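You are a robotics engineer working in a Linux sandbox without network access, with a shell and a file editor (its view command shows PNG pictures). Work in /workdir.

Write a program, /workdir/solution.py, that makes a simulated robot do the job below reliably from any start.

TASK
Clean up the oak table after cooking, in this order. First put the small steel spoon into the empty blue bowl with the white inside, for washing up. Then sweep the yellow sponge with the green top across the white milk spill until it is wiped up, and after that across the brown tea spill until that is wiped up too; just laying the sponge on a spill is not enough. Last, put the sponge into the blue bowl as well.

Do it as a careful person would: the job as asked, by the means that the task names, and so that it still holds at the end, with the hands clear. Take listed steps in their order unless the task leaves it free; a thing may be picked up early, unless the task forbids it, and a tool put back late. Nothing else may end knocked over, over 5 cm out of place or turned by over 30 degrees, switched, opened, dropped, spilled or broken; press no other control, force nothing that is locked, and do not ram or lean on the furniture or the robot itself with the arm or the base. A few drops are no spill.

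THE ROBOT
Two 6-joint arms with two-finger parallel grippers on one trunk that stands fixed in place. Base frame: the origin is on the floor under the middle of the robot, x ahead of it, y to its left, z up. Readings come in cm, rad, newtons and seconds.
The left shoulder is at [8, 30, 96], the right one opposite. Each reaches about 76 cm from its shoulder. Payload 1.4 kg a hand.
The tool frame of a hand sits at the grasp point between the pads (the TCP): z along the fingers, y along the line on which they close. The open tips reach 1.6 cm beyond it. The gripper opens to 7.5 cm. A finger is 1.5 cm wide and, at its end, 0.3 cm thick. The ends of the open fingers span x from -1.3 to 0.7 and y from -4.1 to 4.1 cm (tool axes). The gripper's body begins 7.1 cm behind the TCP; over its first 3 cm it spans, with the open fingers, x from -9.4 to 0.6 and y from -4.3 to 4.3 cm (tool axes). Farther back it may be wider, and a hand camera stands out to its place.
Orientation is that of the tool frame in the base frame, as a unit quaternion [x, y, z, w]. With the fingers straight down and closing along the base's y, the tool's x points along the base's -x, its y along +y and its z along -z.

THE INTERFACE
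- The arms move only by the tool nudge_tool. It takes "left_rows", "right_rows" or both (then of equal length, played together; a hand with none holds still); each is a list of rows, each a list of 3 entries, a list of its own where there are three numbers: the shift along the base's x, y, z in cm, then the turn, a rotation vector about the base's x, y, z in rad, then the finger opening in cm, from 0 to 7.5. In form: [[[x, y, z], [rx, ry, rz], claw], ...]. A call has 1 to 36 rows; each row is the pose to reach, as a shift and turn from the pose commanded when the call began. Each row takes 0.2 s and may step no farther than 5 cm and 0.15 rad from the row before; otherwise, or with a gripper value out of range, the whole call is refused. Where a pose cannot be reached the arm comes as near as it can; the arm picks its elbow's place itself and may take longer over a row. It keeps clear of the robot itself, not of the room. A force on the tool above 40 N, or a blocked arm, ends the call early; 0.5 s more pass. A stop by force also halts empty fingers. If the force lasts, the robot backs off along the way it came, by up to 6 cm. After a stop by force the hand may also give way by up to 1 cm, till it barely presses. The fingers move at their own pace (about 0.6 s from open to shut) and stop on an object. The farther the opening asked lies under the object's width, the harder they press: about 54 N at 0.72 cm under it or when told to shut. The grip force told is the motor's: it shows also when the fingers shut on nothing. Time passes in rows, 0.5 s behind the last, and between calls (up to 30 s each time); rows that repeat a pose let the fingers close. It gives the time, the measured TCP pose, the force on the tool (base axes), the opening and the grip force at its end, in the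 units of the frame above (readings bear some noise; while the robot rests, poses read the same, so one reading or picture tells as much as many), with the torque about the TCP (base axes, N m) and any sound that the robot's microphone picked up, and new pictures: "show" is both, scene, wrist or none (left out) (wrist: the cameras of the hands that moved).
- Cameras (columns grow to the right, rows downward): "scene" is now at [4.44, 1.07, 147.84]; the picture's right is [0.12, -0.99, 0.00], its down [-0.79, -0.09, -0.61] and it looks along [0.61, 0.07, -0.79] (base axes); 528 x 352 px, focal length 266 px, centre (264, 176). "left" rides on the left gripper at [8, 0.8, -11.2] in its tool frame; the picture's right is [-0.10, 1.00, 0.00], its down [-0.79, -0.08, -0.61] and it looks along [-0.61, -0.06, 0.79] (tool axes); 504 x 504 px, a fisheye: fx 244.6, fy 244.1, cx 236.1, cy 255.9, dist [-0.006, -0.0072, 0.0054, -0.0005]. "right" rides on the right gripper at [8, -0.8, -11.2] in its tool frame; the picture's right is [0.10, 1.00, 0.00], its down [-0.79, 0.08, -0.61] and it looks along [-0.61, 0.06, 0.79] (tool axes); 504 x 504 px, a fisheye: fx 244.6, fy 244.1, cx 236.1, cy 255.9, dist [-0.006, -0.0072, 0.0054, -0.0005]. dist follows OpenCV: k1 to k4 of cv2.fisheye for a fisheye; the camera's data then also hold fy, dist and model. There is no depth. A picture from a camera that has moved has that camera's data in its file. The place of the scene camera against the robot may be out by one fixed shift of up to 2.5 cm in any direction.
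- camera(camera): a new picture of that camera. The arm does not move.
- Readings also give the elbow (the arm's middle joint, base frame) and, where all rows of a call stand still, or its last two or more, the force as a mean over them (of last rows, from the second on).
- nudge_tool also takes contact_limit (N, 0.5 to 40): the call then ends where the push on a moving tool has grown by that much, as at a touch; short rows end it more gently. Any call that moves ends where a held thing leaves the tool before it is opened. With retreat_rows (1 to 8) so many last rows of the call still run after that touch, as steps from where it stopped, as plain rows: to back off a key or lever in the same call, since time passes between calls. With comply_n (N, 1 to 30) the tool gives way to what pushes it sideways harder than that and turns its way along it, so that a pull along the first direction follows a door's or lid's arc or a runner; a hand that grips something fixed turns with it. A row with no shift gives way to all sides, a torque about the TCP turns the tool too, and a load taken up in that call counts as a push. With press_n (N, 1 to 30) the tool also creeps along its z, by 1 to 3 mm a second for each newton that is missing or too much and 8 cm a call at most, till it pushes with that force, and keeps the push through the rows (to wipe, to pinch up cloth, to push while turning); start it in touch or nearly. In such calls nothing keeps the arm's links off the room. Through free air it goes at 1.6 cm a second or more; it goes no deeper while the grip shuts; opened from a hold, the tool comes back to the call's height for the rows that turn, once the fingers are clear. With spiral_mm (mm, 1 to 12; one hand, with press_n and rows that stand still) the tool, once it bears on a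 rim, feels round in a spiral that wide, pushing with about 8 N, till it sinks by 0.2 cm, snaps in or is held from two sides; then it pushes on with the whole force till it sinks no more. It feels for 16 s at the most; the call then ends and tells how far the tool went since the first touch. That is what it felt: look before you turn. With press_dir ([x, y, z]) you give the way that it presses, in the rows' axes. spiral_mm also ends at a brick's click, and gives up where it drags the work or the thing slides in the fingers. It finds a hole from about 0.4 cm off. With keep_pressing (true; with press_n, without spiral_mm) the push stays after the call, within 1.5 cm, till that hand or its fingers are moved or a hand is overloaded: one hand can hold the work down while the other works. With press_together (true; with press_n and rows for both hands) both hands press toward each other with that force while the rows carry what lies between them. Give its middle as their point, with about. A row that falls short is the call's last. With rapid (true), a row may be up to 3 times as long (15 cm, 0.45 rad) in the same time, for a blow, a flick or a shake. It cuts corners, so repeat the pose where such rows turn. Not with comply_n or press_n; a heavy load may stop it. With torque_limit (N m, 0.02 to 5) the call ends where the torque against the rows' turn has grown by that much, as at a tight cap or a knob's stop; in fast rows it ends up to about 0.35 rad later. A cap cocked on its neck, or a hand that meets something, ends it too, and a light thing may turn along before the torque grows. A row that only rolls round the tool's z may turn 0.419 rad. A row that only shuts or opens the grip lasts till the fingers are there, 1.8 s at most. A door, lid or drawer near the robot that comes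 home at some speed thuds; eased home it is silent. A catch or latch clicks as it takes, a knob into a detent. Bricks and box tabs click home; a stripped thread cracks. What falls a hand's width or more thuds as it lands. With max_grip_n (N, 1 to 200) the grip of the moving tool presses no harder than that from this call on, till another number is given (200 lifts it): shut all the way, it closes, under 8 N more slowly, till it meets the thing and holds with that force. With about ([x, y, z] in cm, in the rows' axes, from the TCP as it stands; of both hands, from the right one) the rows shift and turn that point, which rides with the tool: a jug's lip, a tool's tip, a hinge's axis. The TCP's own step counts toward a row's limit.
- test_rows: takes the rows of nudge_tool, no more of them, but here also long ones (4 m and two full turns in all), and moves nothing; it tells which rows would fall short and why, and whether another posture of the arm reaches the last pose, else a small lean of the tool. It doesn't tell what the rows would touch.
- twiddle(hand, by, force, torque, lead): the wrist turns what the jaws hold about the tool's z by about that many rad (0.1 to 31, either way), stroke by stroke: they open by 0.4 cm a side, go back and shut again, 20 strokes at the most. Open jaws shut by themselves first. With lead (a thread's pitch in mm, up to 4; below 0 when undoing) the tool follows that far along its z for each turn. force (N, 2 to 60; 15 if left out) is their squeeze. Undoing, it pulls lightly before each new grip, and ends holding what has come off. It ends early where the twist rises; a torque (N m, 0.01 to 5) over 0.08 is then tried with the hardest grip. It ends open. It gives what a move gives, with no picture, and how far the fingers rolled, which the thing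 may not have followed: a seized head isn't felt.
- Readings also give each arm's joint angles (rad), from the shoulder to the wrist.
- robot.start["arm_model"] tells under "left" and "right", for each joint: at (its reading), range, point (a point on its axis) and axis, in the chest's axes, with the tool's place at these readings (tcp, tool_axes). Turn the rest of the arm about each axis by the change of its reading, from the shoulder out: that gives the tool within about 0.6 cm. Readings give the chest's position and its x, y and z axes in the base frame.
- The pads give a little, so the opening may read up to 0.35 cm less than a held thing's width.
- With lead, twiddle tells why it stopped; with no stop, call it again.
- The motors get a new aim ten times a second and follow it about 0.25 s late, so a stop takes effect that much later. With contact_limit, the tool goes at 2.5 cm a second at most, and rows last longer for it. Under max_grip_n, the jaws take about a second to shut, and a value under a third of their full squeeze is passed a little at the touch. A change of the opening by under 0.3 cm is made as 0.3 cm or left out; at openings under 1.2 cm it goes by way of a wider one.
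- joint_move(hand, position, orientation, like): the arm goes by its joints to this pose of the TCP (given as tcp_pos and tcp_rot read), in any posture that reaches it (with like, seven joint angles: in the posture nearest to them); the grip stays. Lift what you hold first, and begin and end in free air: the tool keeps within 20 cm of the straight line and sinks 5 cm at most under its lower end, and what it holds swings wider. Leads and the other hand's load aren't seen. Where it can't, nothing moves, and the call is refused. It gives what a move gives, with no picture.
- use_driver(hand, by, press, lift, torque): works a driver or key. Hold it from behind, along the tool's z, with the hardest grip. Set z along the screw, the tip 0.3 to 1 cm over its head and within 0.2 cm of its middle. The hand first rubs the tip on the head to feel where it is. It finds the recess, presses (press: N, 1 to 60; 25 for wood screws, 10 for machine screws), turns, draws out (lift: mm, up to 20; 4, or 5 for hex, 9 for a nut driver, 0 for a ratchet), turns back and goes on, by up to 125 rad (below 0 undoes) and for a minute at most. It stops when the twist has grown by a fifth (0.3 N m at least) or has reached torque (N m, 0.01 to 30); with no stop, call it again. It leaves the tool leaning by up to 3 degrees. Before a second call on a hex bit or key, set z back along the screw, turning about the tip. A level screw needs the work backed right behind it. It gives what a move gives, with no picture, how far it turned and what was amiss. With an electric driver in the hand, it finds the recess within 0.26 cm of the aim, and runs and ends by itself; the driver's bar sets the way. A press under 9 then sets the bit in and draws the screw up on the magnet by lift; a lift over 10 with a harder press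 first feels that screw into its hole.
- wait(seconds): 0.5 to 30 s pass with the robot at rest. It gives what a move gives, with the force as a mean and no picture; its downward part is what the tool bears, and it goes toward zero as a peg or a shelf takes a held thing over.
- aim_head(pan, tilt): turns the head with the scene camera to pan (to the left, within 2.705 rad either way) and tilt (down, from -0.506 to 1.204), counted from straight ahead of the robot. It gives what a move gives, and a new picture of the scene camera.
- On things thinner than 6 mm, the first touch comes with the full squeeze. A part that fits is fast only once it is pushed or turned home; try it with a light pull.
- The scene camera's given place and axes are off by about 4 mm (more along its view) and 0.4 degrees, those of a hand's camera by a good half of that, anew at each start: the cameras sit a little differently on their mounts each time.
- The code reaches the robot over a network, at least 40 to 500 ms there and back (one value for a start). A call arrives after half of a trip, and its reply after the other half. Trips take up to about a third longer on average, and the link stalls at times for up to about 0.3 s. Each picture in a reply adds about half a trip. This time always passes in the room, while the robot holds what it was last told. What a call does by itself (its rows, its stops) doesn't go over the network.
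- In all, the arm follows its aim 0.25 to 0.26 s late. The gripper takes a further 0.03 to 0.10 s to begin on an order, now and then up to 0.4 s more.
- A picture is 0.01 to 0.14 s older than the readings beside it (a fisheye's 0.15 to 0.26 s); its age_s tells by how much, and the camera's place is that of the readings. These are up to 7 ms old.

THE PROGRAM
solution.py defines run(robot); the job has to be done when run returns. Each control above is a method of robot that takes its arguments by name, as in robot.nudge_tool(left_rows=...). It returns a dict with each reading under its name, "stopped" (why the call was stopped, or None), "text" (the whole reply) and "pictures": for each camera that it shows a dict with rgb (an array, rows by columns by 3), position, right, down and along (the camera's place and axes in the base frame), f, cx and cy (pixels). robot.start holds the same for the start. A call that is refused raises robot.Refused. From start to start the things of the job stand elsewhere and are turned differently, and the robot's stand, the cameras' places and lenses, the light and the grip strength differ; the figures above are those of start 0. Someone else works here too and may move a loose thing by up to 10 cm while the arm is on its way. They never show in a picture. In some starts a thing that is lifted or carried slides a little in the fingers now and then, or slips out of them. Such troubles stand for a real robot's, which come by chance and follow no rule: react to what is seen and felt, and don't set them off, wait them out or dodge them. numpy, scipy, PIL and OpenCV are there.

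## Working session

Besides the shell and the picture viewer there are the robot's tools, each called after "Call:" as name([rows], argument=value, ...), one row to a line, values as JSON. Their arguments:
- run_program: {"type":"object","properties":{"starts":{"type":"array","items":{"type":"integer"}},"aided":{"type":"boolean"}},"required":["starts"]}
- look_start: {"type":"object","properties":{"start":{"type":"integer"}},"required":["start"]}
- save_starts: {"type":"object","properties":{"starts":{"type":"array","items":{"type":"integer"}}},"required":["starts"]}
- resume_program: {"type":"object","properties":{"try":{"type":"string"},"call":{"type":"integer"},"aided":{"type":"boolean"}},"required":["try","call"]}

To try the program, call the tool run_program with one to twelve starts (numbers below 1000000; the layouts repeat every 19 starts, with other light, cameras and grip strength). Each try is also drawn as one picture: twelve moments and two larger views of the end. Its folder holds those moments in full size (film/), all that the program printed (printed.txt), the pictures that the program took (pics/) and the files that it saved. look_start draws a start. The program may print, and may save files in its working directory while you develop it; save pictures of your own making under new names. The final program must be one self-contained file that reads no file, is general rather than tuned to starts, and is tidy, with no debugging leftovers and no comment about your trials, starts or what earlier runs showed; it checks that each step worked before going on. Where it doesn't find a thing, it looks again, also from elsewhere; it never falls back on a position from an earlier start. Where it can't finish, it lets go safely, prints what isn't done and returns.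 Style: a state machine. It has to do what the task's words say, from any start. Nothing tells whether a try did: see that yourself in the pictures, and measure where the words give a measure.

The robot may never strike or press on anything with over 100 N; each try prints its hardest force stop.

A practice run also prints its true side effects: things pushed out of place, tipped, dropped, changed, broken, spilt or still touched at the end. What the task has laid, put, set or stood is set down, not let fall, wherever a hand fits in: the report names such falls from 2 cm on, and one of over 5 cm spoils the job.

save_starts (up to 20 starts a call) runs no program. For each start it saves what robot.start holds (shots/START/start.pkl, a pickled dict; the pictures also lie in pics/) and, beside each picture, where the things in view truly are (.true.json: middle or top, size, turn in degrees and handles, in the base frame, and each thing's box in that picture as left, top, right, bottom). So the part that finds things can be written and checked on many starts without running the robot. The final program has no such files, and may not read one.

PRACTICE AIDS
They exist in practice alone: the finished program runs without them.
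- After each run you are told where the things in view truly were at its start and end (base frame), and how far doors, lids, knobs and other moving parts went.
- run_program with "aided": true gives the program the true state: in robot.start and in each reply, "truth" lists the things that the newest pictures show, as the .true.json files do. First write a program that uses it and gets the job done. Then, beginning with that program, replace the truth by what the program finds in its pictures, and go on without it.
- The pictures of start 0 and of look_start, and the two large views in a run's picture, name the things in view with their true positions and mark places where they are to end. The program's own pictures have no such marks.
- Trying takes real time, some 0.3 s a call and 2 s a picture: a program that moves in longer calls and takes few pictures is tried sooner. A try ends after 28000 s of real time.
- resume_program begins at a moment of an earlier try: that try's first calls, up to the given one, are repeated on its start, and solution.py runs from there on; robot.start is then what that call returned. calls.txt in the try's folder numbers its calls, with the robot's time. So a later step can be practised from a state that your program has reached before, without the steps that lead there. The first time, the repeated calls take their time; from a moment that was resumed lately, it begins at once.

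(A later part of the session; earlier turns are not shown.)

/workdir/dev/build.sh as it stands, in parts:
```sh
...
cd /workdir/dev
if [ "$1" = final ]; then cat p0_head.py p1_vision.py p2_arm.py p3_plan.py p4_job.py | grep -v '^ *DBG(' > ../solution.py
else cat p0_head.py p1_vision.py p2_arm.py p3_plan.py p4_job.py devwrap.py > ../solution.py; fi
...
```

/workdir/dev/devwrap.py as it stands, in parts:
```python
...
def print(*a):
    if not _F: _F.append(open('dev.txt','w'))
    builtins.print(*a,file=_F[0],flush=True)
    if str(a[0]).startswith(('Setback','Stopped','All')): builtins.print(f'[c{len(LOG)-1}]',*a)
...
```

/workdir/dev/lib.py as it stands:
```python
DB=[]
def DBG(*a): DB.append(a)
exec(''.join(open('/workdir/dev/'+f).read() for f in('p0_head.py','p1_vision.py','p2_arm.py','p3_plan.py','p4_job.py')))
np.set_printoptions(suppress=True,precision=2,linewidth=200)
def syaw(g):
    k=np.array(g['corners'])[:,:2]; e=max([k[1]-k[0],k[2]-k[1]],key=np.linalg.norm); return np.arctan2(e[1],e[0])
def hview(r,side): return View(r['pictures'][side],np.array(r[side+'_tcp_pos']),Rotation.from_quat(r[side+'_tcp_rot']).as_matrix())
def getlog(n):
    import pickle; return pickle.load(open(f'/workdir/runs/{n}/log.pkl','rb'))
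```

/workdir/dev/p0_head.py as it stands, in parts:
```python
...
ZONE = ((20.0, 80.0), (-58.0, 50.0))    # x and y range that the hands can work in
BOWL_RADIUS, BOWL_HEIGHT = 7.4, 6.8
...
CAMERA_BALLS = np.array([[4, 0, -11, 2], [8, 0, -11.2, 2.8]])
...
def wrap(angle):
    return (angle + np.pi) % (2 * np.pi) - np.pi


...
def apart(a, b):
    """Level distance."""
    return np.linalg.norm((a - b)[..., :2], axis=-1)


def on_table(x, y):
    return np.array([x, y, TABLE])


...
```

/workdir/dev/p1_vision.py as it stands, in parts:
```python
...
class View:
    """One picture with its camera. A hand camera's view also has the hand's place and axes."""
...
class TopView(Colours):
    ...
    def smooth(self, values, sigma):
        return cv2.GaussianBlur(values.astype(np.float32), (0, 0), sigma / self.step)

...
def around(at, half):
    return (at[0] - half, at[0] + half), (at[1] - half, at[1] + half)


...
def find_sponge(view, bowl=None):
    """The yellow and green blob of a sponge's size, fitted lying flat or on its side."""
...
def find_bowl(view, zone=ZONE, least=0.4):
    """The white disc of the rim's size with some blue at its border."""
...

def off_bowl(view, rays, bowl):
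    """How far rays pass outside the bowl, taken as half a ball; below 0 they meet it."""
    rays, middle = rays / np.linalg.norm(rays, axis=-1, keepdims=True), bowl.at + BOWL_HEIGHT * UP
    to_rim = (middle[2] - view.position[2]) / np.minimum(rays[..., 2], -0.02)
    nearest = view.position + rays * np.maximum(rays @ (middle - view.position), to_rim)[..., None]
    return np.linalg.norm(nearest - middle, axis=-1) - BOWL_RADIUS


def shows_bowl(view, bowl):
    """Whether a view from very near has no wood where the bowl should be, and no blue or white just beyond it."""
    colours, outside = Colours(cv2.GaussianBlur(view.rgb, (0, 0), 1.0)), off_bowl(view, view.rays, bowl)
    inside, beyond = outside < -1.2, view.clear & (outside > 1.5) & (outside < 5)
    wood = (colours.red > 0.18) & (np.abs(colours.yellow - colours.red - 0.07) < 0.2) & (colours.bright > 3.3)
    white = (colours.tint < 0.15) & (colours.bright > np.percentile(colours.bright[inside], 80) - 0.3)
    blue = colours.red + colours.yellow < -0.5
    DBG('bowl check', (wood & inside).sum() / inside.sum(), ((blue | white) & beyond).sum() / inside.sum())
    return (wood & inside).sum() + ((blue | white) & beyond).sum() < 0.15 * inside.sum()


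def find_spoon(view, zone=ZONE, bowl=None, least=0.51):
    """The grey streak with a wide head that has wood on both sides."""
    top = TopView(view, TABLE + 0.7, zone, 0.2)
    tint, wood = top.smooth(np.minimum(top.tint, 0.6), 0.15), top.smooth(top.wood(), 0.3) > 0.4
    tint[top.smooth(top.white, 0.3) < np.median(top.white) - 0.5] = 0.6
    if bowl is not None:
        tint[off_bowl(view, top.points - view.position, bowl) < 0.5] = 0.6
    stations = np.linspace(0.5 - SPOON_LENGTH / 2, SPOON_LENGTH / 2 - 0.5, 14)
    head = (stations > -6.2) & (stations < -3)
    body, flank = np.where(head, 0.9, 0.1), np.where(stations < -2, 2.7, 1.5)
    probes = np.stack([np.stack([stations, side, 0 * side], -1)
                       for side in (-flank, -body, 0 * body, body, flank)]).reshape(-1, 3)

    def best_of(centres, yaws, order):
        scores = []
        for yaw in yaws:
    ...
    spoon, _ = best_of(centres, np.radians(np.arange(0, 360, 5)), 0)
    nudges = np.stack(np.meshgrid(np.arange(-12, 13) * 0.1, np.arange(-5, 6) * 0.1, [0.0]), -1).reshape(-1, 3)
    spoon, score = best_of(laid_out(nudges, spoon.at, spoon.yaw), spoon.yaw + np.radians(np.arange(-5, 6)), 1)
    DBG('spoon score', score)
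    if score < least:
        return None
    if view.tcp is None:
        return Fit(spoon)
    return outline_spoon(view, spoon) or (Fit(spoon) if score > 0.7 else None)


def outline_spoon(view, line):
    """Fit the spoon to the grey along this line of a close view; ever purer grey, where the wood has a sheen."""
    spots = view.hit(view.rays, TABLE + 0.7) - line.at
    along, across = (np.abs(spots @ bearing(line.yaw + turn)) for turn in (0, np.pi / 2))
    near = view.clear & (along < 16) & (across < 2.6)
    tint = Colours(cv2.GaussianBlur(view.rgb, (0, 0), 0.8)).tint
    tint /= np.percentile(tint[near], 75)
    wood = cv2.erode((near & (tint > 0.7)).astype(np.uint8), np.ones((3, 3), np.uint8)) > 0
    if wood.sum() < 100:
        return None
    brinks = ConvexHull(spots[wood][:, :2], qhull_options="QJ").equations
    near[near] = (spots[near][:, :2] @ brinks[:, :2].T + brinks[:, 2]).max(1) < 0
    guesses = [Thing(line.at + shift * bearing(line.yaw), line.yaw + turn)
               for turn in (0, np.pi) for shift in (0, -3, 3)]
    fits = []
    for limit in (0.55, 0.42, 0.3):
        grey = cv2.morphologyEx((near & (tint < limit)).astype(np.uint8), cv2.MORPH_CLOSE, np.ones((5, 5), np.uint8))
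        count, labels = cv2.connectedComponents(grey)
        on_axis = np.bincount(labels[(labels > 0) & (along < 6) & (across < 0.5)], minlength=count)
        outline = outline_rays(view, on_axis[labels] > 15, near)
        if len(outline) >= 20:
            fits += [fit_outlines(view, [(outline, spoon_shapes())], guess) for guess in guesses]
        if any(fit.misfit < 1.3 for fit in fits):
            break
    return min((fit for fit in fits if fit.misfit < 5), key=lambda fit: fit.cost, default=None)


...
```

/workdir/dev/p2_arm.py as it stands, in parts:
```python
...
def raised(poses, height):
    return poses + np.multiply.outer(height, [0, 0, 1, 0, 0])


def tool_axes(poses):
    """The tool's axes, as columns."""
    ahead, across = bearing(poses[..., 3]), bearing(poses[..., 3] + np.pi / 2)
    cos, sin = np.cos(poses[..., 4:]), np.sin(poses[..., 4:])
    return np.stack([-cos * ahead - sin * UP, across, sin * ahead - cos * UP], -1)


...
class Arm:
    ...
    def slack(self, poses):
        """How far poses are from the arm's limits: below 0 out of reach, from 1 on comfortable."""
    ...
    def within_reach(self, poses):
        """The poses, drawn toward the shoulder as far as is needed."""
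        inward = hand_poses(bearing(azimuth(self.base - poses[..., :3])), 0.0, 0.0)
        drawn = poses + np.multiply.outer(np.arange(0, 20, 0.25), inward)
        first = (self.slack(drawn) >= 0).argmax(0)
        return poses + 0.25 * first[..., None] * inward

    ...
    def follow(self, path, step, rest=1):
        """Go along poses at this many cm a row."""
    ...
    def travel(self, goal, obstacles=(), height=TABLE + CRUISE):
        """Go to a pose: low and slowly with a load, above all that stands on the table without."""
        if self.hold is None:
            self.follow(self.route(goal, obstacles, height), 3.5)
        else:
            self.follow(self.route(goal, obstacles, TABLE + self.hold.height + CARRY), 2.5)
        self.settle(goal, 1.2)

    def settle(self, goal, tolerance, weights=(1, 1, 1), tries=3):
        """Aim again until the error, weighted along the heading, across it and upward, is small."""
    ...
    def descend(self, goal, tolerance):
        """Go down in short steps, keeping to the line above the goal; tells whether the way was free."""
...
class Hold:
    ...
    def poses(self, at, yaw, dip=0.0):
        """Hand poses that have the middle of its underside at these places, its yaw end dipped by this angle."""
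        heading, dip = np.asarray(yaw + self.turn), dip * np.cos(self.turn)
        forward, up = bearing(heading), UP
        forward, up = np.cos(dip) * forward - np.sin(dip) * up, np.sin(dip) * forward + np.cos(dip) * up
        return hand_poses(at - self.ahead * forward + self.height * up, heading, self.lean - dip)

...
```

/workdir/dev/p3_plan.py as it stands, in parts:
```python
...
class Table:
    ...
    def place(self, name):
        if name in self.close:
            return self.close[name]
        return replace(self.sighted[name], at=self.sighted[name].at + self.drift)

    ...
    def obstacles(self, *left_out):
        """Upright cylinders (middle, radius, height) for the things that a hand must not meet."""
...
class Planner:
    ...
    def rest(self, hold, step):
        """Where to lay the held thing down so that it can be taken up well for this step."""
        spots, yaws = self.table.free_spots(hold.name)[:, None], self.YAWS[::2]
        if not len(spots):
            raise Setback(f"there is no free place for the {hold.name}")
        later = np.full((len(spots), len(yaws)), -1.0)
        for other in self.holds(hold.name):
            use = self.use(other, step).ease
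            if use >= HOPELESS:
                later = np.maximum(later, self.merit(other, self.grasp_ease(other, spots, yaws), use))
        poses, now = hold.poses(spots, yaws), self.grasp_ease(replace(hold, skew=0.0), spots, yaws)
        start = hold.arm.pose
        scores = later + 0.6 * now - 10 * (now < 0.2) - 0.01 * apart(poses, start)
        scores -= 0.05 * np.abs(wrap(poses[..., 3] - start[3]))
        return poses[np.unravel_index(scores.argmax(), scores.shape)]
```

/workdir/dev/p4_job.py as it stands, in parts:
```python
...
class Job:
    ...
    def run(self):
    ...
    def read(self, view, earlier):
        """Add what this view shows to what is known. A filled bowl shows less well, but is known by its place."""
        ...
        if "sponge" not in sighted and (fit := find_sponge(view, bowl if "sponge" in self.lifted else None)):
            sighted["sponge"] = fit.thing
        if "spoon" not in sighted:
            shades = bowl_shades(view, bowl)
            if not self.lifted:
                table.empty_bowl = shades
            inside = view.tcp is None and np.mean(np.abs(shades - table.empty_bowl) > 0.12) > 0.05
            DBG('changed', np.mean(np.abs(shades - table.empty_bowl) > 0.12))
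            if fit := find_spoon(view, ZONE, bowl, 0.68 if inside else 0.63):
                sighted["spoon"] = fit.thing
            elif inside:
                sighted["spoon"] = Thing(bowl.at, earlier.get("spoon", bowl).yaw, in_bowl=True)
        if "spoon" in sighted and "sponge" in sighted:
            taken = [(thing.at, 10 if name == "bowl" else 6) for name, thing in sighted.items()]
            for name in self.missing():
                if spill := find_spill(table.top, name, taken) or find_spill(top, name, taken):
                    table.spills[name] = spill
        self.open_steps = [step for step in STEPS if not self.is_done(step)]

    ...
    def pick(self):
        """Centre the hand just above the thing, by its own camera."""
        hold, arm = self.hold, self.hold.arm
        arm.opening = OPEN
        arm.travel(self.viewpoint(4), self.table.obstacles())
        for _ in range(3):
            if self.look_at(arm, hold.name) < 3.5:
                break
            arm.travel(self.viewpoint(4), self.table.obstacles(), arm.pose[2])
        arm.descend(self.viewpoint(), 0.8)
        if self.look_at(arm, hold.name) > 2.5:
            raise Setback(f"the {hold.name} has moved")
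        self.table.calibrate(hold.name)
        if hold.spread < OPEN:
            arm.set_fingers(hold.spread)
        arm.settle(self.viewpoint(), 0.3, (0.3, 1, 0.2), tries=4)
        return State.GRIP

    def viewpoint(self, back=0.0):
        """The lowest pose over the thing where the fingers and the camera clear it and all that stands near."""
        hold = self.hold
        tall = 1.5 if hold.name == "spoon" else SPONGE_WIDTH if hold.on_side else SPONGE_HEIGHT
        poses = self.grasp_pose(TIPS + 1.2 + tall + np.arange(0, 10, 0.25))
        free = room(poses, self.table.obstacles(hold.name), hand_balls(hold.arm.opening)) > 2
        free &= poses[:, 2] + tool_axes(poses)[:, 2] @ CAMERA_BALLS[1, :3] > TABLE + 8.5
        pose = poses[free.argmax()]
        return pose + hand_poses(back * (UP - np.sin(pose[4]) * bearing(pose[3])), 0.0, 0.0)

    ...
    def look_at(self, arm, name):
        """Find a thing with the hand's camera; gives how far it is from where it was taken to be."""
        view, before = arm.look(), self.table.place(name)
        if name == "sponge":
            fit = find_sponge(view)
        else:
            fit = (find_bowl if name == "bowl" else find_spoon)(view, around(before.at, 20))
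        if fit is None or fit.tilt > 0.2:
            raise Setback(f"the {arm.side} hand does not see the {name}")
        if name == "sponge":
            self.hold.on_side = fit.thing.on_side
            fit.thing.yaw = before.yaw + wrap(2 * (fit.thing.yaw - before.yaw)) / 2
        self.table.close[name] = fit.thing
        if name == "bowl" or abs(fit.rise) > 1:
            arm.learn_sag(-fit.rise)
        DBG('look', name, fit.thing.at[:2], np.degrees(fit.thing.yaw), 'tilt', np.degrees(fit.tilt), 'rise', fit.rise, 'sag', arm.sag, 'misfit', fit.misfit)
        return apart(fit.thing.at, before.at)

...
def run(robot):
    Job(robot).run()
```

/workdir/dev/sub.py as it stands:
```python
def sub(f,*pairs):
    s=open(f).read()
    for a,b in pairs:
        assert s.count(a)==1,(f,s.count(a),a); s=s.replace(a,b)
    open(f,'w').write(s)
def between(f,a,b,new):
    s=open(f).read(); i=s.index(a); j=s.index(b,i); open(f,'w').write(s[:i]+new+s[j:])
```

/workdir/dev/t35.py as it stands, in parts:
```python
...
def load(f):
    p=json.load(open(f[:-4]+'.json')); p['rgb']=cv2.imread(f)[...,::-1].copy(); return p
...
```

View /tmp/a.png

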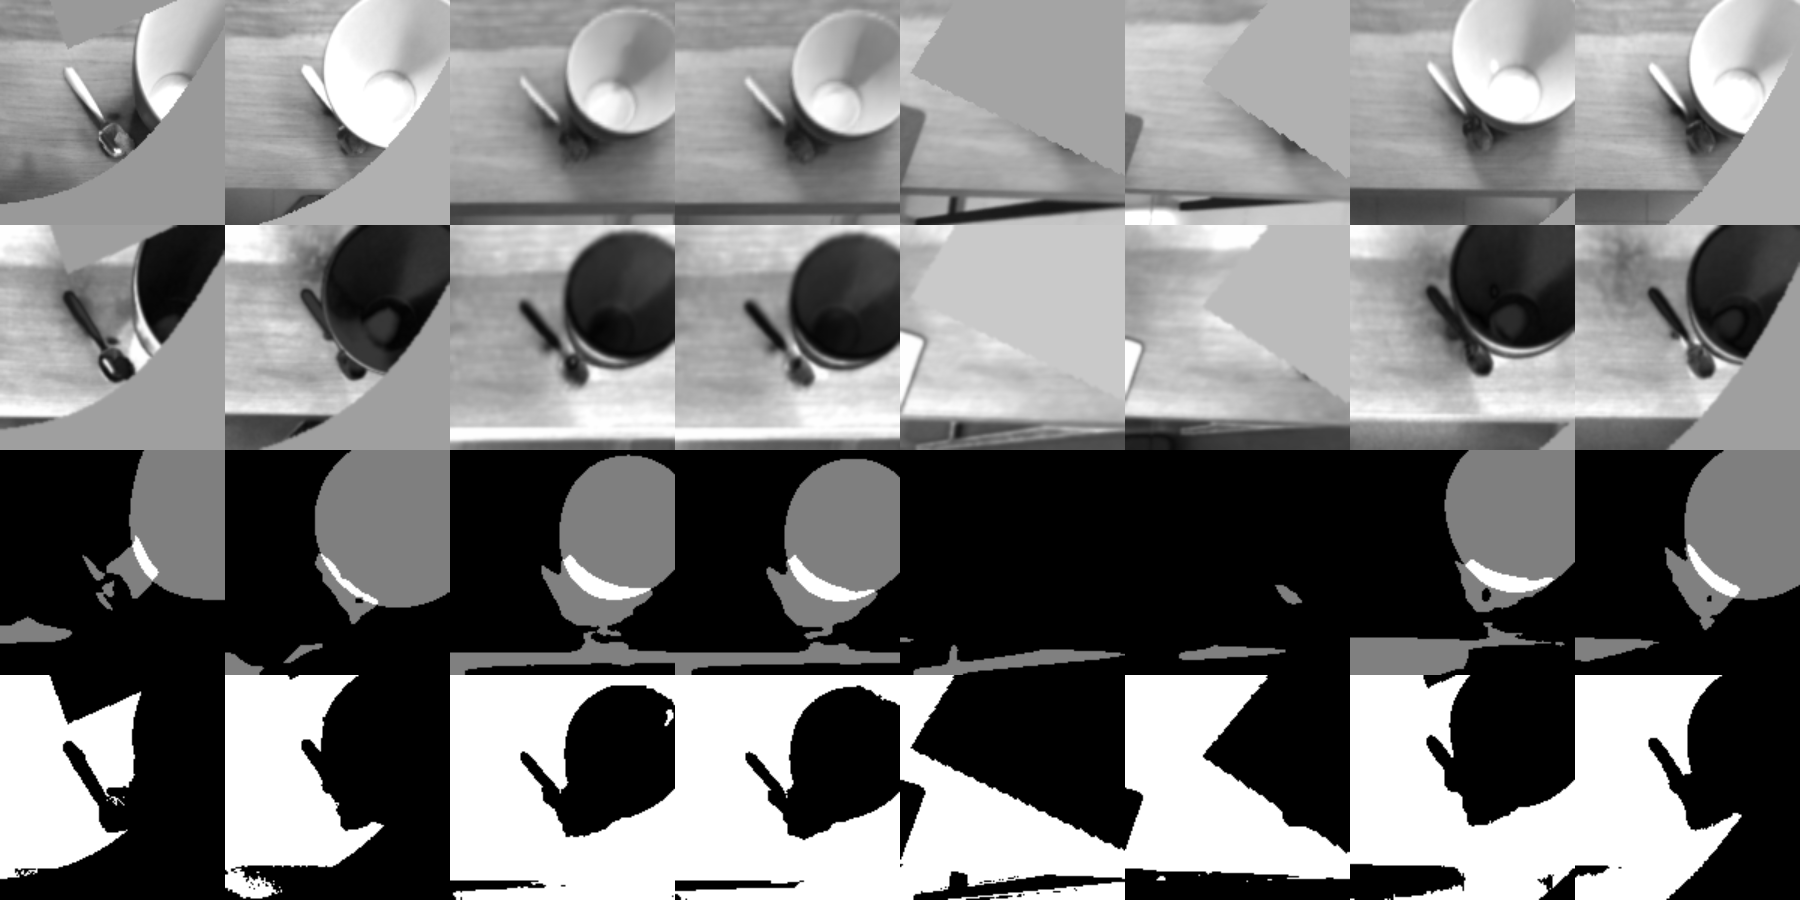

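```bash
cd /workdir/dev; cp p1_vision.py /tmp/p1_old.py; python3 - <<'EOF'
exec(open('sub.py').read())
sub('p1_vision.py',
('''    """The grey streak with a wide head that has wood on both sides."""''','''    """The grey streak with a wide head that has wood on both sides, or else the bowl and its shadow."""'''),
('''    tint[top.smooth(top.white, 0.3) < np.median(top.white) - 0.5] = 0.6
    if bowl is not None:
        tint[off_bowl(view, top.points - view.position, bowl) < 0.5] = 0.6
''','''    unlike = top.smooth(top.white, 0.3) < np.median(top.white) - 0.5
    if bowl is not None:
        shaded = apart(top.points, bowl.at) < BOWL_RADIUS + 6
        unlike = unlike & ~shaded | (off_bowl(view, top.points - view.position, bowl) < 0.5)
        wood |= shaded
    tint[unlike] = 0.6
'''),
('''    return outline_spoon(view, spoon) or''','''    return outline_spoon(view, spoon, bowl) or'''),
('''def outline_spoon(view, line):''','''def outline_spoon(view, line, bowl):'''),
('''    near = view.clear & (along < 16) & (across < 2.6)
''','''    near = view.clear & (along < 16) & (across < 2.6)
    if bowl is not None:
        near &= off_bowl(view, view.rays, bowl) > 0.3
'''))
EOF
cat > t60.py <<'EOF'
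from lib import *
import pickle,sys
S=pickle.load(open('/tmp/spoonset.pkl','rb')); mode=sys.argv[1]
res=[]
for n,k,cam,p,tcp,tool,sp,b,inb in S:
    if (cam=='scene')!=(mode=='scene'): continue
    v=View(p,tcp,tool); at=on_table(*sp['centre'][:2]); B=on_table(*b['centre'][:2])
    if cam=='scene':
        f=find_bowl(v,around(B,13))
        if not f: continue
        DB.clear(); s=find_spoon(v,ZONE,f.thing,0.0); sc=[a[1] for a in DB if a[0]=='spoon score'][0]
        e=apart(s.thing.at-f.thing.at+B,at); dy=abs(wrap(s.thing.yaw-np.radians(sp['yaw'])))
        if (inb and sc>0.52) or (not inb and (sc<0.72 or e>1.5 or dy>0.2)): print(n,k,'in' if inb else 'out',f'{sc:.2f} e{e:.1f} dy{dy:.2f} bowl{apart(at,B):.0f}',s.thing.at[:2],flush=True)
        res.append((inb,sc))
    else:
        if apart(at,B)>24: continue
        f=find_bowl(v,around(B,12)); o=''
        for bw in (None,f and f.thing):
            DB.clear(); s=find_spoon(v,around(at,20),bw); sc=[a[1] for a in DB if a[0]=='spoon score']
            o+=f"| {np.round(sc,2)} "+(f'e{(s.thing.at-at)[:2]} dy{np.degrees(wrap(s.thing.yaw-np.radians(sp["yaw"]))):.0f} m{s.misfit:.1f}' if s else 'none')
        print(n,k,cam,f'bowl{apart(at,B):.0f}',f and (f.thing.at-B)[:2],o,flush=True)
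if res: r=np.array(res); print(np.percentile(r[r[:,0]>0,1],[50,90,100]),np.percentile(r[r[:,0]==0,1],[0,10,50]))
EOF
(OMP_NUM_THREADS=1 python3 t60.py scene > /tmp/s.txt 2>&1 &) ; OMP_NUM_THREADS=1 timeout 560 python3 t60.py hand > /tmp/h.txt 2>&1; sleep 100; cat /tmp/s.txt; cat /tmp/h.txt | cut -c1-150
```

```text
024_start57 29 in 0.57 e11.7 dy1.92 bowl3 [ 65.48 -22.86]
024_start57 142 in 0.61 e12.9 dy2.37 bowl3 [ 64.8 -28.8]
024_start58 6 out 0.72 e0.4 dy0.03 bowl24 [41.59 -4.66]
024_start58 149 in 0.56 e13.0 dy2.34 bowl3 [ 62.8  -34.23]
024_start60 7 out 0.83 e1.5 dy0.07 bowl18 [ 52.51 -15.76]
024_start60 84 out 0.85 e1.7 dy0.05 bowl20 [ 47.51 -19.57]
024_start60 110 in 0.62 e12.9 dy3.04 bowl3 [ 60.52 -50.24]
024_start60 157 in 0.62 e12.9 dy3.02 bowl3 [ 60.5 -50.3]
024_start60 183 in 0.65 e12.1 dy2.08 bowl3 [ 70.07 -38.68]
025_start60 7 out 0.82 e1.5 dy0.07 bowl18 [ 52.51 -15.76]
025_start60 51 in 0.66 e13.0 dy2.81 bowl3 [ 56.98 -46.55]
025_start60 97 in 0.65 e12.8 dy2.86 bowl3 [ 56.4  -46.43]
025_start60 142 in 0.66 e12.9 dy2.81 bowl3 [ 56.9 -46.4]
025_start60 171 in 0.69 e12.1 dy2.22 bowl3 [ 65.07 -35.94]
025_start61 72 in 0.56 e17.2 dy1.50 bowl3 [ 66.92 -22.32]
025_start61 74 in 0.55 e17.4 dy1.40 bowl3 [ 67.19 -23.5 ]
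025_start61 75 in 0.52 e14.4 dy3.11 bowl3 [ 58.9  -33.97]
025_start61 76 in 0.54 e17.3 dy1.55 bowl3 [ 67.01 -21.17]
025_start61 126 in 0.57 e17.1 dy1.50 bowl3 [ 66.92 -22.32]
025_start61 127 in 0.53 e15.8 dy2.83 bowl3 [ 61.29 -33.95]
025_start61 128 in 0.56 e17.2 dy1.43 bowl3 [ 67.17 -23.2 ]
025_start61 129 in 0.59 e17.1 dy1.50 bowl3 [ 66.75 -21.73]
025_start61 130 in 0.54 e17.2 dy1.55 bowl3 [ 67.21 -21.21]
031_start81 13 out 0.72 e1.0 dy0.02 bowl30 [45.28 -7.66]
031_start81 42 in 0.54 e83.6 dy0.00 bowl3 [76.41 47.7 ]
031_start81 88 in 0.52 e84.0 dy0.03 bowl3 [77.7 47.7]
031_start81 89 in 0.59 e83.4 dy0.00 bowl3 [76.  47.6]
031_start81 141 in 0.58 e83.8 dy0.02 bowl3 [77.5 47.6]
031_start81 146 in 0.57 e83.9 dy0.00 bowl3 [77.61 47.69]
031_start81 151 in 0.57 e83.8 dy0.02 bowl3 [77.5 47.6]
031_start81 155 in 0.57 e83.9 dy0.00 bowl3 [77.61 47.69]
031_start81 160 in 0.57 e83.9 dy0.00 bowl3 [77.61 47.69]
033_start17 174 in 0.66 e13.0 dy2.39 bowl3 [ 62.8  -33.77]
033_start53 154 in 0.55 e18.7 dy1.43 bowl3 [ 73.2 -28.5]
033_start75 218 in 0.56 e17.7 dy1.15 bowl3 [ 59.54 -47.71]
033_start81 151 in 0.55 e16.6 dy2.86 bowl3 [ 65.61 -46.5 ]
033_start85 30 in 0.56 e17.7 dy1.75 bowl3 [ 66.7 -27. ]
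033_start85 71 in 0.56 e17.8 dy1.83 bowl3 [ 66.8 -26.9]
033_start85 114 in 0.55 e17.8 dy1.80 bowl3 [ 66.8 -26.7]
033_start85 140 in 0.60 e17.8 dy1.75 bowl3 [ 66.4 -26. ]
034_start207 178 in 0.57 e12.6 dy2.32 bowl3 [ 61.44 -29.39]
034_start212 165 in 0.55 e12.1 dy2.11 bowl3 [ 65.63 -38.49]
034_start81 30 in 0.53 e83.4 dy0.03 bowl3 [76.19 47.52]
034_start81 78 in 0.53 e83.4 dy0.03 bowl3 [76.19 47.52]
034_start81 128 in 0.53 e83.4 dy0.03 bowl3 [76.19 47.52]
034_start81 157 in 0.53 e17.9 dy2.57 bowl3 [ 67.76 -46.08]
037_start226 164 in 0.54 e12.8 dy2.25 bowl3 [ 63.03 -31.56]
037_start228 96 in 0.53 e17.8 dy1.38 bowl4 [ 65.84 -23.72]
037_start228 139 in 0.56 e16.2 dy2.88 bowl4 [ 60.51 -35.  ]
037_start228 184 in 0.55 e16.0 dy2.93 bowl4 [ 60.12 -35.15]
037_start228 211 in 0.61 e18.1 dy1.22 bowl4 [ 65.7 -24.8]
037_start229 180 in 0.55 e13.1 dy2.29 bowl3 [ 61.64 -38.52]
024_start58 9 left bowl24 None | [0.85] e[ 0.59 -0.24] dy-0 m0.5| [0.85] e[ 0.59 -0.24] dy-0 m0.5
024_start58 13 right bowl24 None | [0.82] e[0.21 0.55] dy-5 m0.7| [0.82] e[0.21 0.55] dy-5 m0.7
024_start58 16 right bowl24 None | [0.8] e[0.07 0.65] dy-4 m0.6| [0.8] e[0.07 0.65] dy-4 m0.6
024_start60 9 left bowl18 None | [0.58] e[-1.39  0.97] dy-2 m0.6| [0.58] e[-1.39  0.97] dy-2 m0.6
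024_start60 11 left bowl18 None | [0.67] e[-0.79  1.33] dy-2 m0.7| [0.67] e[-0.79  1.33] dy-2 m0.7
024_start60 14 right bowl18 [0.83 0.41] | [0.64] e[-1.18 -0.71] dy1 m1.3| [0.64] e[-0.2   0.03] dy1 m1.0
024_start60 17 left bowl18 None | [0.55] e[-0.71  1.6 ] dy-2 m1.0| [0.55] e[-0.71  1.6 ] dy-2 m1.0
024_start60 21 left bowl18 None | [0.28] none| [0.28] none
024_start60 65 right bowl16 None | [0.88] e[-0.53 -0.9 ] dy0 m1.0| [0.88] e[-0.53 -0.9 ] dy0 m1.0
024_start60 69 right bowl16 [ 3.21 10.58] | [0.88] e[-0.61 -0.62] dy-0 m1.0| [0.88] e[-0.65 -0.64] dy-0 m0.9
024_start60 86 right bowl20 None | [0.81] e[-0.24  0.23] dy1 m1.1| [0.81] e[-0.24  0.23] dy1 m1.1
024_start60 89 right bowl20 None | [0.83] e[-0.15  0.28] dy1 m1.5| [0.83] e[-0.15  0.28] dy1 m1.5
024_start61 9 left bowl23 None | [0.85] e[0.03 0.59] dy-1 m0.6| [0.85] e[0.03 0.59] dy-1 m0.6
024_start61 11 left bowl23 None | [0.85] e[0.08 1.08] dy-1 m0.7| [0.85] e[0.08 1.08] dy-1 m0.7
024_start61 14 right bowl23 [-0.31  0.54] | [0.89] e[0.54 0.47] dy0 m0.6| [0.89] e[0.54 0.47] dy0 m0.6
024_start61 17 right bowl23 [-0.81  0.52] | [0.89] e[0.44 0.69] dy0 m0.6| [0.89] e[0.44 0.69] dy0 m0.6
024_start62 9 left bowl23 None | [0.7] e[-0.21  4.58] dy8 m0.4| [0.7] e[-0.21  4.58] dy8 m0.4
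024_start62 12 right bowl23 None | [0.86] e[ 0.02 -0.99] dy-3 m0.6| [0.86] e[ 0.02 -0.99] dy-3 m0.6
024_start62 16 right bowl15 [ 6.39 -1.41] | [0.19] none| [0.4] none
024_start62 22 right bowl15 [-0.08 -1.1 ] | [0.87] e[-0.3 -1.1] dy-4 m0.7| [0.87] e[-0.3 -1.1] dy-4 m0.7
024_start62 26 right bowl15 [ 1.1  -1.14] | [0.87] e[ 0.21 -0.97] dy-4 m1.2| [0.87] e[ 0.21 -0.98] dy-4 m1.2
025_start60 9 left bowl18 None | [0.55] e[-1.46  1.15] dy-2 m0.6| [0.55] e[-1.46  1.15] dy-2 m0.6
025_start60 11 left bowl18 None | [0.67] e[-0.55  1.  ] dy-2 m0.6| [0.67] e[-0.55  1.  ] dy-2 m0.6
025_start60 14 right bowl18 [0.77 0.4 ] | [0.66] e[-0.18  0.09] dy1 m1.0| [0.66] e[-0.18  0.09] dy1 m1.0
025_start60 17 right bowl18 None | [0.84] e[-0.21  0.36] dy2 m0.6| [0.84] e[-0.21  0.36] dy2 m0.6
025_start60 21 right bowl23 None | [0.43] none| [0.43] none
025_start60 27 right bowl23 None | [0.91] e[-0.58  0.29] dy2 m0.7| [0.91] e[-0.58  0.29] dy2 m0.7
025_start60 31 right bowl23 None | [0.91] e[-0.4  0.2] dy2 m0.9| [0.91] e[-0.4  0.2] dy2 m0.9
025_start61 9 left bowl23 None | [0.85] e[0.01 0.5 ] dy-1 m0.6| [0.85] e[0.01 0.5 ] dy-1 m0.6
025_start61 11 left bowl23 None | [0.85] e[0.15 1.16] dy-1 m0.7| [0.85] e[0.15 1.16] dy-1 m0.7
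025_start61 14 right bowl23 [-0.37  0.6 ] | [0.89] e[0.41 0.35] dy0 m0.6| [0.89] e[0.41 0.35] dy0 m0.6
025_start61 17 right bowl23 [-0.83  0.51] | [0.89] e[0.35 0.81] dy0 m0.6| [0.89] e[0.35 0.81] dy0 m0.6
025_start61 20 right bowl23 None | [0.87] e[-0.52  0.5 ] dy-1 m0.7| [0.87] e[-0.52  0.5 ] dy-1 m0.7
025_start61 24 right bowl18 None | [0.84] e[-0.61  0.64] dy-1 m0.8| [0.84] e[-0.61  0.64] dy-1 m0.8
025_start61 34 left bowl18 None | [0.84] e[-0.7   1.02] dy-1 m0.5| [0.84] e[-0.7   1.02] dy-1 m0.5
025_start61 36 left bowl18 None | [0.86] e[0.05 1.12] dy-2 m0.6| [0.86] e[0.05 1.12] dy-2 m0.6
025_start61 39 right bowl18 [-0.36  0.56] | [0.87] e[0.38 0.86] dy-0 m0.8| [0.87] e[0.38 0.86] dy-0 m0.8
025_start61 42 right bowl18 [-0.79  0.53] | [0.88] e[0.23 1.32] dy-1 m0.8| [0.88] e[0.23 1.32] dy-1 m0.8
025_start61 46 right bowl18 None | [0.86] e[-0.1   0.37] dy-1 m0.6| [0.86] e[-0.1   0.37] dy-1 m0.6
025_start61 50 right bowl18 None | [0.83] e[-0.16  0.57] dy-1 m0.6| [0.83] e[-0.16  0.57] dy-1 m0.6
031_start81 5 right bowl23 None | [0.89] e[ 0.31 -0.8 ] dy-3 m0.5| [0.89] e[ 0.31 -0.8 ] dy-3 m0.5
031_start83 5 right bowl16 None | [0.84] e[-0.16 -0.19] dy-2 m0.6| [0.84] e[-0.16 -0.19] dy-2 m0.6
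031_start83 9 right bowl20 None | [0.78] e[-0.94 -0.07] dy-3 m0.9| [0.78] e[-0.94 -0.07] dy-3 m0.9
031_start83 15 right bowl20 None | [0.85] e[-0.74  0.11] dy-1 m0.5| [0.85] e[-0.74  0.11] dy-1 m0.5
031_start83 19 right bowl20 None | [0.84] e[-0.37  0.48] dy-1 m0.6| [0.84] e[-0.37  0.48] dy-1 m0.6
033_start17 6 right bowl19 None | [0.7] e[0.54 0.71] dy0 m1.4| [0.7] e[0.54 0.71] dy0 m1.4
033_start17 10 right bowl19 None | [0.87] e[-0.25  0.77] dy-1 m0.8| [0.87] e[-0.25  0.77] dy-1 m0.8
033_start17 28 right bowl18 None | [0.78] e[-0.16  0.39] dy-1 m1.1| [0.78] e[-0.16  0.39] dy-1 m1.1
033_start17 32 right bowl18 None | [0.8] e[-0.02  0.37] dy-1 m0.8| [0.8] e[-0.02  0.37] dy-1 m0.8
033_start74 6 right bowl19 None | [0.66] e[0.62 0.23] dy-1 m0.9| [0.66] e[0.62 0.23] dy-1 m0.9
033_start74 9 right bowl19 None | [0.8] e[0.64 0.4 ] dy-1 m1.2| [0.8] e[0.64 0.4 ] dy-1 m1.2
033_start74 28 right bowl16 None | [0.77] e[0.54 0.51] dy-1 m1.3| [0.77] e[0.54 0.51] dy-1 m1.3
033_start74 32 right bowl16 None | [0.79] e[0.62 0.58] dy-1 m1.0| [0.79] e[0.62 0.58] dy-1 m1.0
033_start81 5 right bowl23 None | [0.88] e[ 0.36 -0.76] dy-3 m0.5| [0.88] e[ 0.36 -0.76] dy-3 m0.5
033_start81 9 right bowl23 [-0.95  3.28] | [0.9] e[ 0.39 -0.63] dy-2 m0.7| [0.9] e[ 0.39 -0.64] dy-2 m0.7
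033_start83 5 right bowl16 None | [0.83] e[-0.17 -0.16] dy-2 m0.6| [0.83] e[-0.17 -0.16] dy-2 m0.6
033_start83 9 right bowl16 None | [0.86] e[-0.11 -0.02] dy-2 m0.7| [0.86] e[-0.11 -0.02] dy-2 m0.7
034_start202 5 right bowl22 None | [0.84] e[ 0.18 -0.67] dy-3 m0.9| [0.84] e[ 0.18 -0.67] dy-3 m0.9
034_start202 9 right bowl22 None | [0.89] e[-0.53 -0.12] dy-3 m1.1| [0.89] e[-0.53 -0.12] dy-3 m1.1
034_start203 5 right bowl20 None | [0.88] e[-0.11  0.08] dy-1 m0.6| [0.88] e[-0.11  0.08] dy-1 m0.6
034_start203 9 right bowl20 None | [0.88] e[-0.15  0.15] dy-2 m0.8| [0.88] e[-0.15  0.15] dy-2 m0.8
034_start206 6 right bowl24 None | [0.85] e[0.25 0.38] dy2 m0.9| [0.85] e[0.25 0.38] dy2 m0.9
034_start206 10 right bowl24 None | [0.85] e[0.3  0.17] dy2 m1.2| [0.85] e[0.3  0.17] dy2 m1.2
034_start207 5 right bowl19 None | [0.54] e[0.17 0.86] dy-1 m4.6| [0.54] e[0.17 0.86] dy-1 m4.6
034_start207 10 right bowl19 None | [0.54] e[0.52 0.66] dy-4 m4.8| [0.54] e[0.52 0.66] dy-4 m4.8
034_start207 16 right bowl19 None | [0.6] e[-0.01  0.41] dy-1 m1.2| [0.6] e[-0.01  0.41] dy-1 m1.2
034_start207 19 right bowl19 None | [0.74] e[-0.01  0.49] dy-1 m1.0| [0.74] e[-0.01  0.49] dy-1 m1.0
034_start207 36 right bowl16 [0.87 0.13] | [0.83] e[-0.03  0.66] dy-2 m0.6| [0.83] e[-0.03  0.66] dy-2 m0.6
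034_start207 40 right bowl16 None | [0.77] e[-0.07  0.77] dy-2 m1.1| [0.77] e[-0.07  0.77] dy-2 m1.1
034_start209 27 right bowl22 None | [0.73] e[-0.1  -1.16] dy-5 m0.8| [0.73] e[-0.1  -1.16] dy-5 m0.8
034_start209 31 right bowl22 None | [0.69] e[ 0.03 -0.93] dy-5 m0.8| [0.69] e[ 0.03 -0.93] dy-5 m0.8
034_start212 5 right bowl18 None | [0.87] e[ 0.21 -0.23] dy2 m0.7| [0.87] e[ 0.21 -0.23] dy2 m0.7
034_start212 9 right bowl18 None | [0.84] e[0.13 0.2 ] dy2 m0.8| [0.84] e[0.13 0.2 ] dy2 m0.8
034_start212 21 right bowl19 None | [0.91] e[-0.22 -0.05] dy3 m0.8| [0.91] e[-0.22 -0.05] dy3 m0.8
034_start212 24 right bowl19 None | [0.83] e[-0.02 -0.09] dy2 m1.1| [0.83] e[-0.02 -0.09] dy2 m1.1
034_start216 5 right bowl16 [-0.15 -0.57] | [0.86] e[-0.28 -0.15] dy-2 m0.7| [0.86] e[-0.28 -0.15] dy-2 m0.7
034_start216 9 right bowl16 None | [0.85] e[-0.34 -0.03] dy-2 m0.6| [0.85] e[-0.34 -0.03] dy-2 m0.6
034_start81 5 right bowl23 None | [0.89] e[ 0.34 -0.8 ] dy-3 m0.5| [0.89] e[ 0.34 -0.8 ] dy-3 m0.5
034_start81 9 right bowl23 [0.57 2.87] | [0.9] e[ 0.36 -0.55] dy-2 m0.7| [0.9] e[ 0.37 -0.56] dy-2 m0.6
037_start207 5 right bowl19 None | [0.81] e[0.04 0.6 ] dy-1 m1.1| [0.81] e[0.04 0.6 ] dy-1 m1.1
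037_start207 8 right bowl19 None | [0.74] e[-0.05  0.48] dy-1 m1.2| [0.74] e[-0.05  0.48] dy-1 m1.2
037_start207 25 right bowl9 None | [0.69] e[-0.22  2.2 ] dy-1 m1.3| [0.69] e[-0.22  2.2 ] dy-1 m1.3
037_start207 27 right bowl8 [-0.2   0.88] | [0.44] none| [0.47] none
037_start207 35 left bowl8 None | [0.33] none| [0.33] none
037_start207 38 left bowl8 None | [0.37] none| [0.37] none
037_start207 42 right bowl8 [-0.12  0.68] | [0.26] none| [0.61] e[0.07 0.79] dy3 m1.3
037_start207 44 right bowl8 [-0.39  0.72] | [0.5] none| [0.77] e[-0.8   1.33] dy3 m1.0
037_start226 5 right bowl19 None | [0.75] e[0.16 0.36] dy-1 m0.8| [0.75] e[0.16 0.36] dy-1 m0.8
037_start226 8 right bowl19 None | [0.72] e[0.11 0.44] dy-1 m0.9| [0.72] e[0.11 0.44] dy-1 m0.9
037_start226 25 right bowl16 None | [0.77] e[0.24 0.21] dy-1 m1.0| [0.77] e[0.24 0.21] dy-1 m1.0
037_start226 28 right bowl16 None | [0.78] e[0.34 0.09] dy-2 m0.9| [0.78] e[0.34 0.09] dy-2 m0.9
037_start228 31 right bowl24 None | [0.63] e[-0.9 -0.7] dy-4 m1.0| [0.63] e[-0.9 -0.7] dy-4 m1.0
037_start228 38 right bowl24 None | [0.89] e[-0.61 -1.54] dy-5 m0.8| [0.89] e[-0.61 -1.54] dy-5 m0.8
037_start228 42 right bowl24 None | [0.89] e[-0.2  -1.23] dy-4 m0.9| [0.89] e[-0.2  -1.23] dy-4 m0.9
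037_start228 71 right bowl16 [-1.15 -1.26] | [0.7] e[ 0.74 -0.55] dy-4 m0.9| [0.7] e[ 0.74 -0.55] dy-4 m0.9
037_start228 75 right bowl16 None | [0.72] e[ 0.28 -0.85] dy-4 m0.9| [0.72] e[ 0.28 -0.85] dy-4 m0.9
037_start229 6 right bowl24 None | [0.74] e[0.21 0.15] dy-4 m0.9| [0.74] e[0.21 0.15] dy-4 m0.9
037_start229 9 right bowl14 None | [0.26] none| [0.26] none
037_start229 15 right bowl14 [-0.57 -0.32] | [0.71] e[-0.11 -0.43] dy-3 m1.0| [0.71] e[-0.14 -0.41] dy-3 m0.9
037_start229 21 right bowl14 None | [0.78] e[-0.18 -0.16] dy-4 m0.7| [0.78] e[-0.18 -0.16] dy-4 m0.7
037_start229 39 right bowl22 None | [0.86] e[-0.22 -0.12] dy-4 m0.8| [0.86] e[-0.22 -0.12] dy-4 m0.8
037_start229 43 right bowl22 None | [0.64] e[ 0.09 -0.09] dy-4 m0.7| [0.64] e[ 0.09 -0.09] dy-4 m0.7
037_start231 6 right bowl18 None | [0.87] e[0.19 0.68] dy2 m0.6| [0.87] e[0.19 0.68] dy2 m0.6
037_start231 10 right bowl18 None | [0.69] e[0.06 0.53] dy2 m0.7| [0.69] e[0.06 0.53] dy2 m0.7
037_start232 5 right bowl23 None | [0.88] e[0.05 0.93] dy0 m0.6| [0.88] e[0.05 0.93] dy0 m0.6
037_start232 9 right bowl20 None | [0.89] e[-0.4   0.97] dy-1 m0.8| [0.89] e[-0.4   0.97] dy-1 m0.8
037_start232 15 right bowl20 None | [0.85] e[0.35 0.82] dy0 m0.4| [0.85] e[0.35 0.82] dy0 m0.4
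037_start232 19 right bowl20 None | [0.82] e[-0.02  1.11] dy-0 m0.7| [0.82] e[-0.02  1.11] dy-0 m0.7
037_start232 34 right bowl14 [-12.46   7.17] | [0.88] e[-0.25  0.24] dy-0 m0.6| [0.5] none
037_start232 38 right bowl14 None | [0.85] e[-0.13  0.38] dy-0 m0.6| [0.85] e[-0.13  0.38] dy-0 m0.6
037_start232 53 right bowl18 None | [0.81] e[-0.85  0.44] dy-0 m1.3| [0.81] e[-0.85  0.44] dy-0 m1.3
037_start232 57 right bowl18 None | [0.84] e[-0.2   0.31] dy-0 m1.2| [0.84] e[-0.2   0.31] dy-0 m1.2
037_start232 73 right bowl18 None | [0.8] e[-1.13  0.45] dy0 m0.9| [0.8] e[-1.13  0.45] dy0 m0.9
037_start232 77 right bowl18 None | [0.9] e[-0.38  0.26] dy0 m1.2| [0.9] e[-0.38  0.26] dy0 m1.2
037_start233 5 right bowl23 None | [0.88] e[-0.06 -0.99] dy-2 m0.6| [0.88] e[-0.06 -0.99] dy-2 m0.6
037_start233 9 right bowl23 [11.88 -3.34] | [0.91] e[ 0.06 -0.56] dy-2 m0.8| [0.91] e[ 0.06 -0.56] dy-2 m0.8
037_start235 5 right bowl16 None | [0.84] e[0.13 0.07] dy-2 m0.6| [0.84] e[0.13 0.07] dy-2 m0.6
037_start235 9 right bowl16 None | [0.85] e[-0.05  0.26] dy-2 m0.7| [0.85] e[-0.05  0.26] dy-2 m0.7
```

```bash
cd /workdir/dev; python3 - <<'EOF'
exec(open('sub.py').read())
sub('p1_vision.py',
('''def find_spoon(view, zone=ZONE, bowl=None, least=0.51):
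    """The grey streak with a wide head that has wood on both sides, or else the bowl and its shadow."""''',
'''def find_spoon(view, zone=ZONE, bowl=None, least=0.51, shade=0.0):
    """The grey streak with a wide head that has wood on both sides. So near the bowl's middle, all may be in shade."""'''),
('''apart(top.points, bowl.at) < BOWL_RADIUS + 6''','''apart(top.points, bowl.at) < shade'''),
('''off_bowl(view, top.points - view.position, bowl)''','''off_bowl(view.position, top.points - view.position, bowl)'''),
('''near &= off_bowl(view, view.rays, bowl)''','''near &= off_bowl(view.position, view.rays, bowl)'''),
('''(0, 0), 1.0)), off_bowl(view, view.rays, bowl)''','''(0, 0), 1.0)), off_bowl(view.position, view.rays, bowl)'''),
('''def off_bowl(view, rays, bowl):
    """How far rays pass outside''','''def off_bowl(eye, rays, bowl):
    """How far rays from the eye pass outside'''),
('''(middle[2] - view.position[2]) / np.minimum(rays[..., 2], -0.02)
    nearest = view.position + rays * np.maximum(rays @ (middle - view.position), to_rim)[..., None]''',
'''(middle[2] - eye[2]) / np.minimum(rays[..., 2], -0.02)
    nearest = eye + rays * np.maximum(rays @ (middle - eye), to_rim)[..., None]'''),
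('''def outline_spoon(''','''def find_shaded_spoon(view, near):
    """The spoon in the shadow of the bowl that stands about there."""
    bowl = find_bowl(view, around(near, 10))
    return bowl and find_spoon(view, around(near, 22), bowl.thing, 0.7 if view.tcp is None else 0.51, BOWL_RADIUS + 6)


def outline_spoon('''))
sub('p4_job.py',
('''            if fit := find_spoon(view, ZONE, bowl, 0.68 if inside else 0.63):
                sighted["spoon"] = fit.thing
''','''            fit = find_spoon(view, ZONE, bowl, 0.68 if inside else 0.63)
            if fit := fit or not inside and find_shaded_spoon(view, bowl.at):
                sighted["spoon"] = fit.thing
'''),
('''        arm.travel(self.viewpoint(4), self.table.obstacles())
''','''        arm.travel(self.lookout(4), self.table.obstacles())
'''),
('''            arm.travel(self.viewpoint(4), self.table.obstacles(), arm.pose[2])
        arm.descend(self.viewpoint(), 0.8)
''','''            arm.travel(self.lookout(4), self.table.obstacles(), arm.pose[2])
        arm.descend(self.lookout(), 0.8)
'''),
('''        arm.settle(self.viewpoint(), 0.3, (0.3, 1, 0.2), tries=4)
''','''        above = self.viewpoint()
        if abs(wrap(above[3] - arm.pose[3])) > 0.3:
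            arm.follow(arm.within_reach(raised(above, arm.pose[2] - above[2])), 1.0)
        arm.settle(above, 0.3, (0.3, 1, 0.2), tries=4)
'''),
('''    def viewpoint(self, back=0.0):''','''    def lookout(self, back=0.0):
        """The viewpoint, turned as little as is needed for the camera to see the thing past the bowl."""
        thing, bowl = self.table.place(self.hold.name), self.table.place("bowl")
        for turn in (0.0, -0.4, 0.4, -0.8, 0.8, -1.2, 1.2):
            pose = self.viewpoint(back, turn)
            eye = pose[:3] + tool_axes(pose) @ CAMERA_BALLS[1, :3]
            if off_bowl(eye, thing.at - eye, bowl) > 1.5 and (not turn or self.hold.arm.slack(pose) > 0):
                return pose
        return self.viewpoint(back)

    def viewpoint(self, back=0.0, turn=0.0):'''),
('''np.arange(0, 10, 0.25))
''','''np.arange(0, 10, 0.25)) + [0, 0, 0, turn, 0]
'''),
('''        if name == "sponge":
            fit = find_sponge(view)
        else:
            fit = (find_bowl if name == "bowl" else find_spoon)(view, around(before.at, 20))
''','''        if name == "spoon":
            fit = find_spoon(view, around(before.at, 20)) or find_shaded_spoon(view, self.table.place("bowl").at)
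        else:
            fit = find_sponge(view) if name == "sponge" else find_bowl(view, around(before.at, 20))
'''))
sub('p3_plan.py',
('''        scores -= 0.05 * np.abs(wrap(poses[..., 3] - start[3]))
''','''        scores -= 0.05 * np.abs(wrap(poses[..., 3] - start[3]))
        scores += 0.025 * np.minimum(apart(spots, self.table.place("bowl").at), 3 * BOWL_RADIUS)
'''))
EOF
cat > x1.py <<'EOF'

def _run(robot):
    j=Job(robot); j.run()
EOF
./build.sh; awk 'length>120 && !/DBG/' p*.py; grep -n "off_bowl" p*.py | cut -c1-140; sed -n 25,30p ../runs/037_start207/calls.txt
```

```text
1452 ../solution.py
        print(a,[(t['name'],t['centre'],t.get('yaw'),t.get('tilt')) for t in r.get('truth') or [] if t['name'] in('steel spice spoon','sponge','cereal bowl')])
p1_vision.py:254:def off_bowl(eye, rays, bowl):
p1_vision.py:264:    colours, outside = Colours(cv2.GaussianBlur(view.rgb, (0, 0), 1.0)), off_bowl(view.position, view.rays, bowl)
p1_vision.py:280:        unlike = unlike & ~shaded | (off_bowl(view.position, top.points - view.position, bowl) < 0.5)
p1_vision.py:327:        near &= off_bowl(view.position, view.rays, bowl) > 0.3
p4_job.py:170:            if off_bowl(eye, thing.at - eye, bowl) > 1.5 and (not turn or self.hold.arm.slack(pose) > 0):
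25 64.8 s camera
26 69.1 s nudge_tool
27 69.5 s camera
28 73.7 s nudge_tool
29 75.1 s aim_head
30 78.4 s aim_head
```

Call:
resume_program(try="037_start207", call=28, aided=true)

```text
start 207: the program ran to its end; ended at 223 s after 37 calls; force stops 0; side effects: sponge was laid on the spill, not wiped over it; picture: runs/039_start207/film.png
truly, at the start (base frame, cm): steel spice spoon middle [62.1, -11.0, 85.6], turned -2.0 degrees; cereal bowl middle [49.2, -25.5, 88.4], turned -9.0 degrees; sponge middle [40.8, 3.7, 86.6]; salt cup middle [70.6, 40.2, 86.8], turned -90.0 degrees; red chilli powder cup middle [74.0, 33.3, 86.8], turned -90.0 degrees; round steel masala box middle [76.1, 39.3, 86.7], turned -90.0 degrees; turmeric cup middle [74.8, 46.1, 86.8], turned -90.0 degrees; coriander powder cup middle [80.7, 34.6, 86.8], turned -90.0 degrees; dry mango powder cup middle [80.6, 42.0, 86.8], turned -90.0 degrees
truly, at the end (base frame, cm): steel spice spoon middle [47.9, -18.1, 85.6], turned 33.0 degrees; cereal bowl middle [49.2, -25.5, 88.4], turned -9.0 degrees; sponge middle [40.8, 3.7, 86.6]
[c4] Setback: the right hand does not see the spoon.
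[c8] Setback: the right hand does not see the spoon.
[c13] Setback: the right hand does not see the spoon.
[c17] Setback: the right hand does not see the spoon.
[c22] Setback: the right hand does not see the spoon.
[c26] Setback: the right hand does not see the spoon.
[c31] Setback: the right hand does not see the spoon.
[c35] Setback: the right hand does not see the spoon.
[c37] Stopped, since there were too many attempts to put the spoon into the bowl. Not done: put the spoon into the bowl; wipe up the milk; wipe up the tea; put the sponge into the bowl.
```

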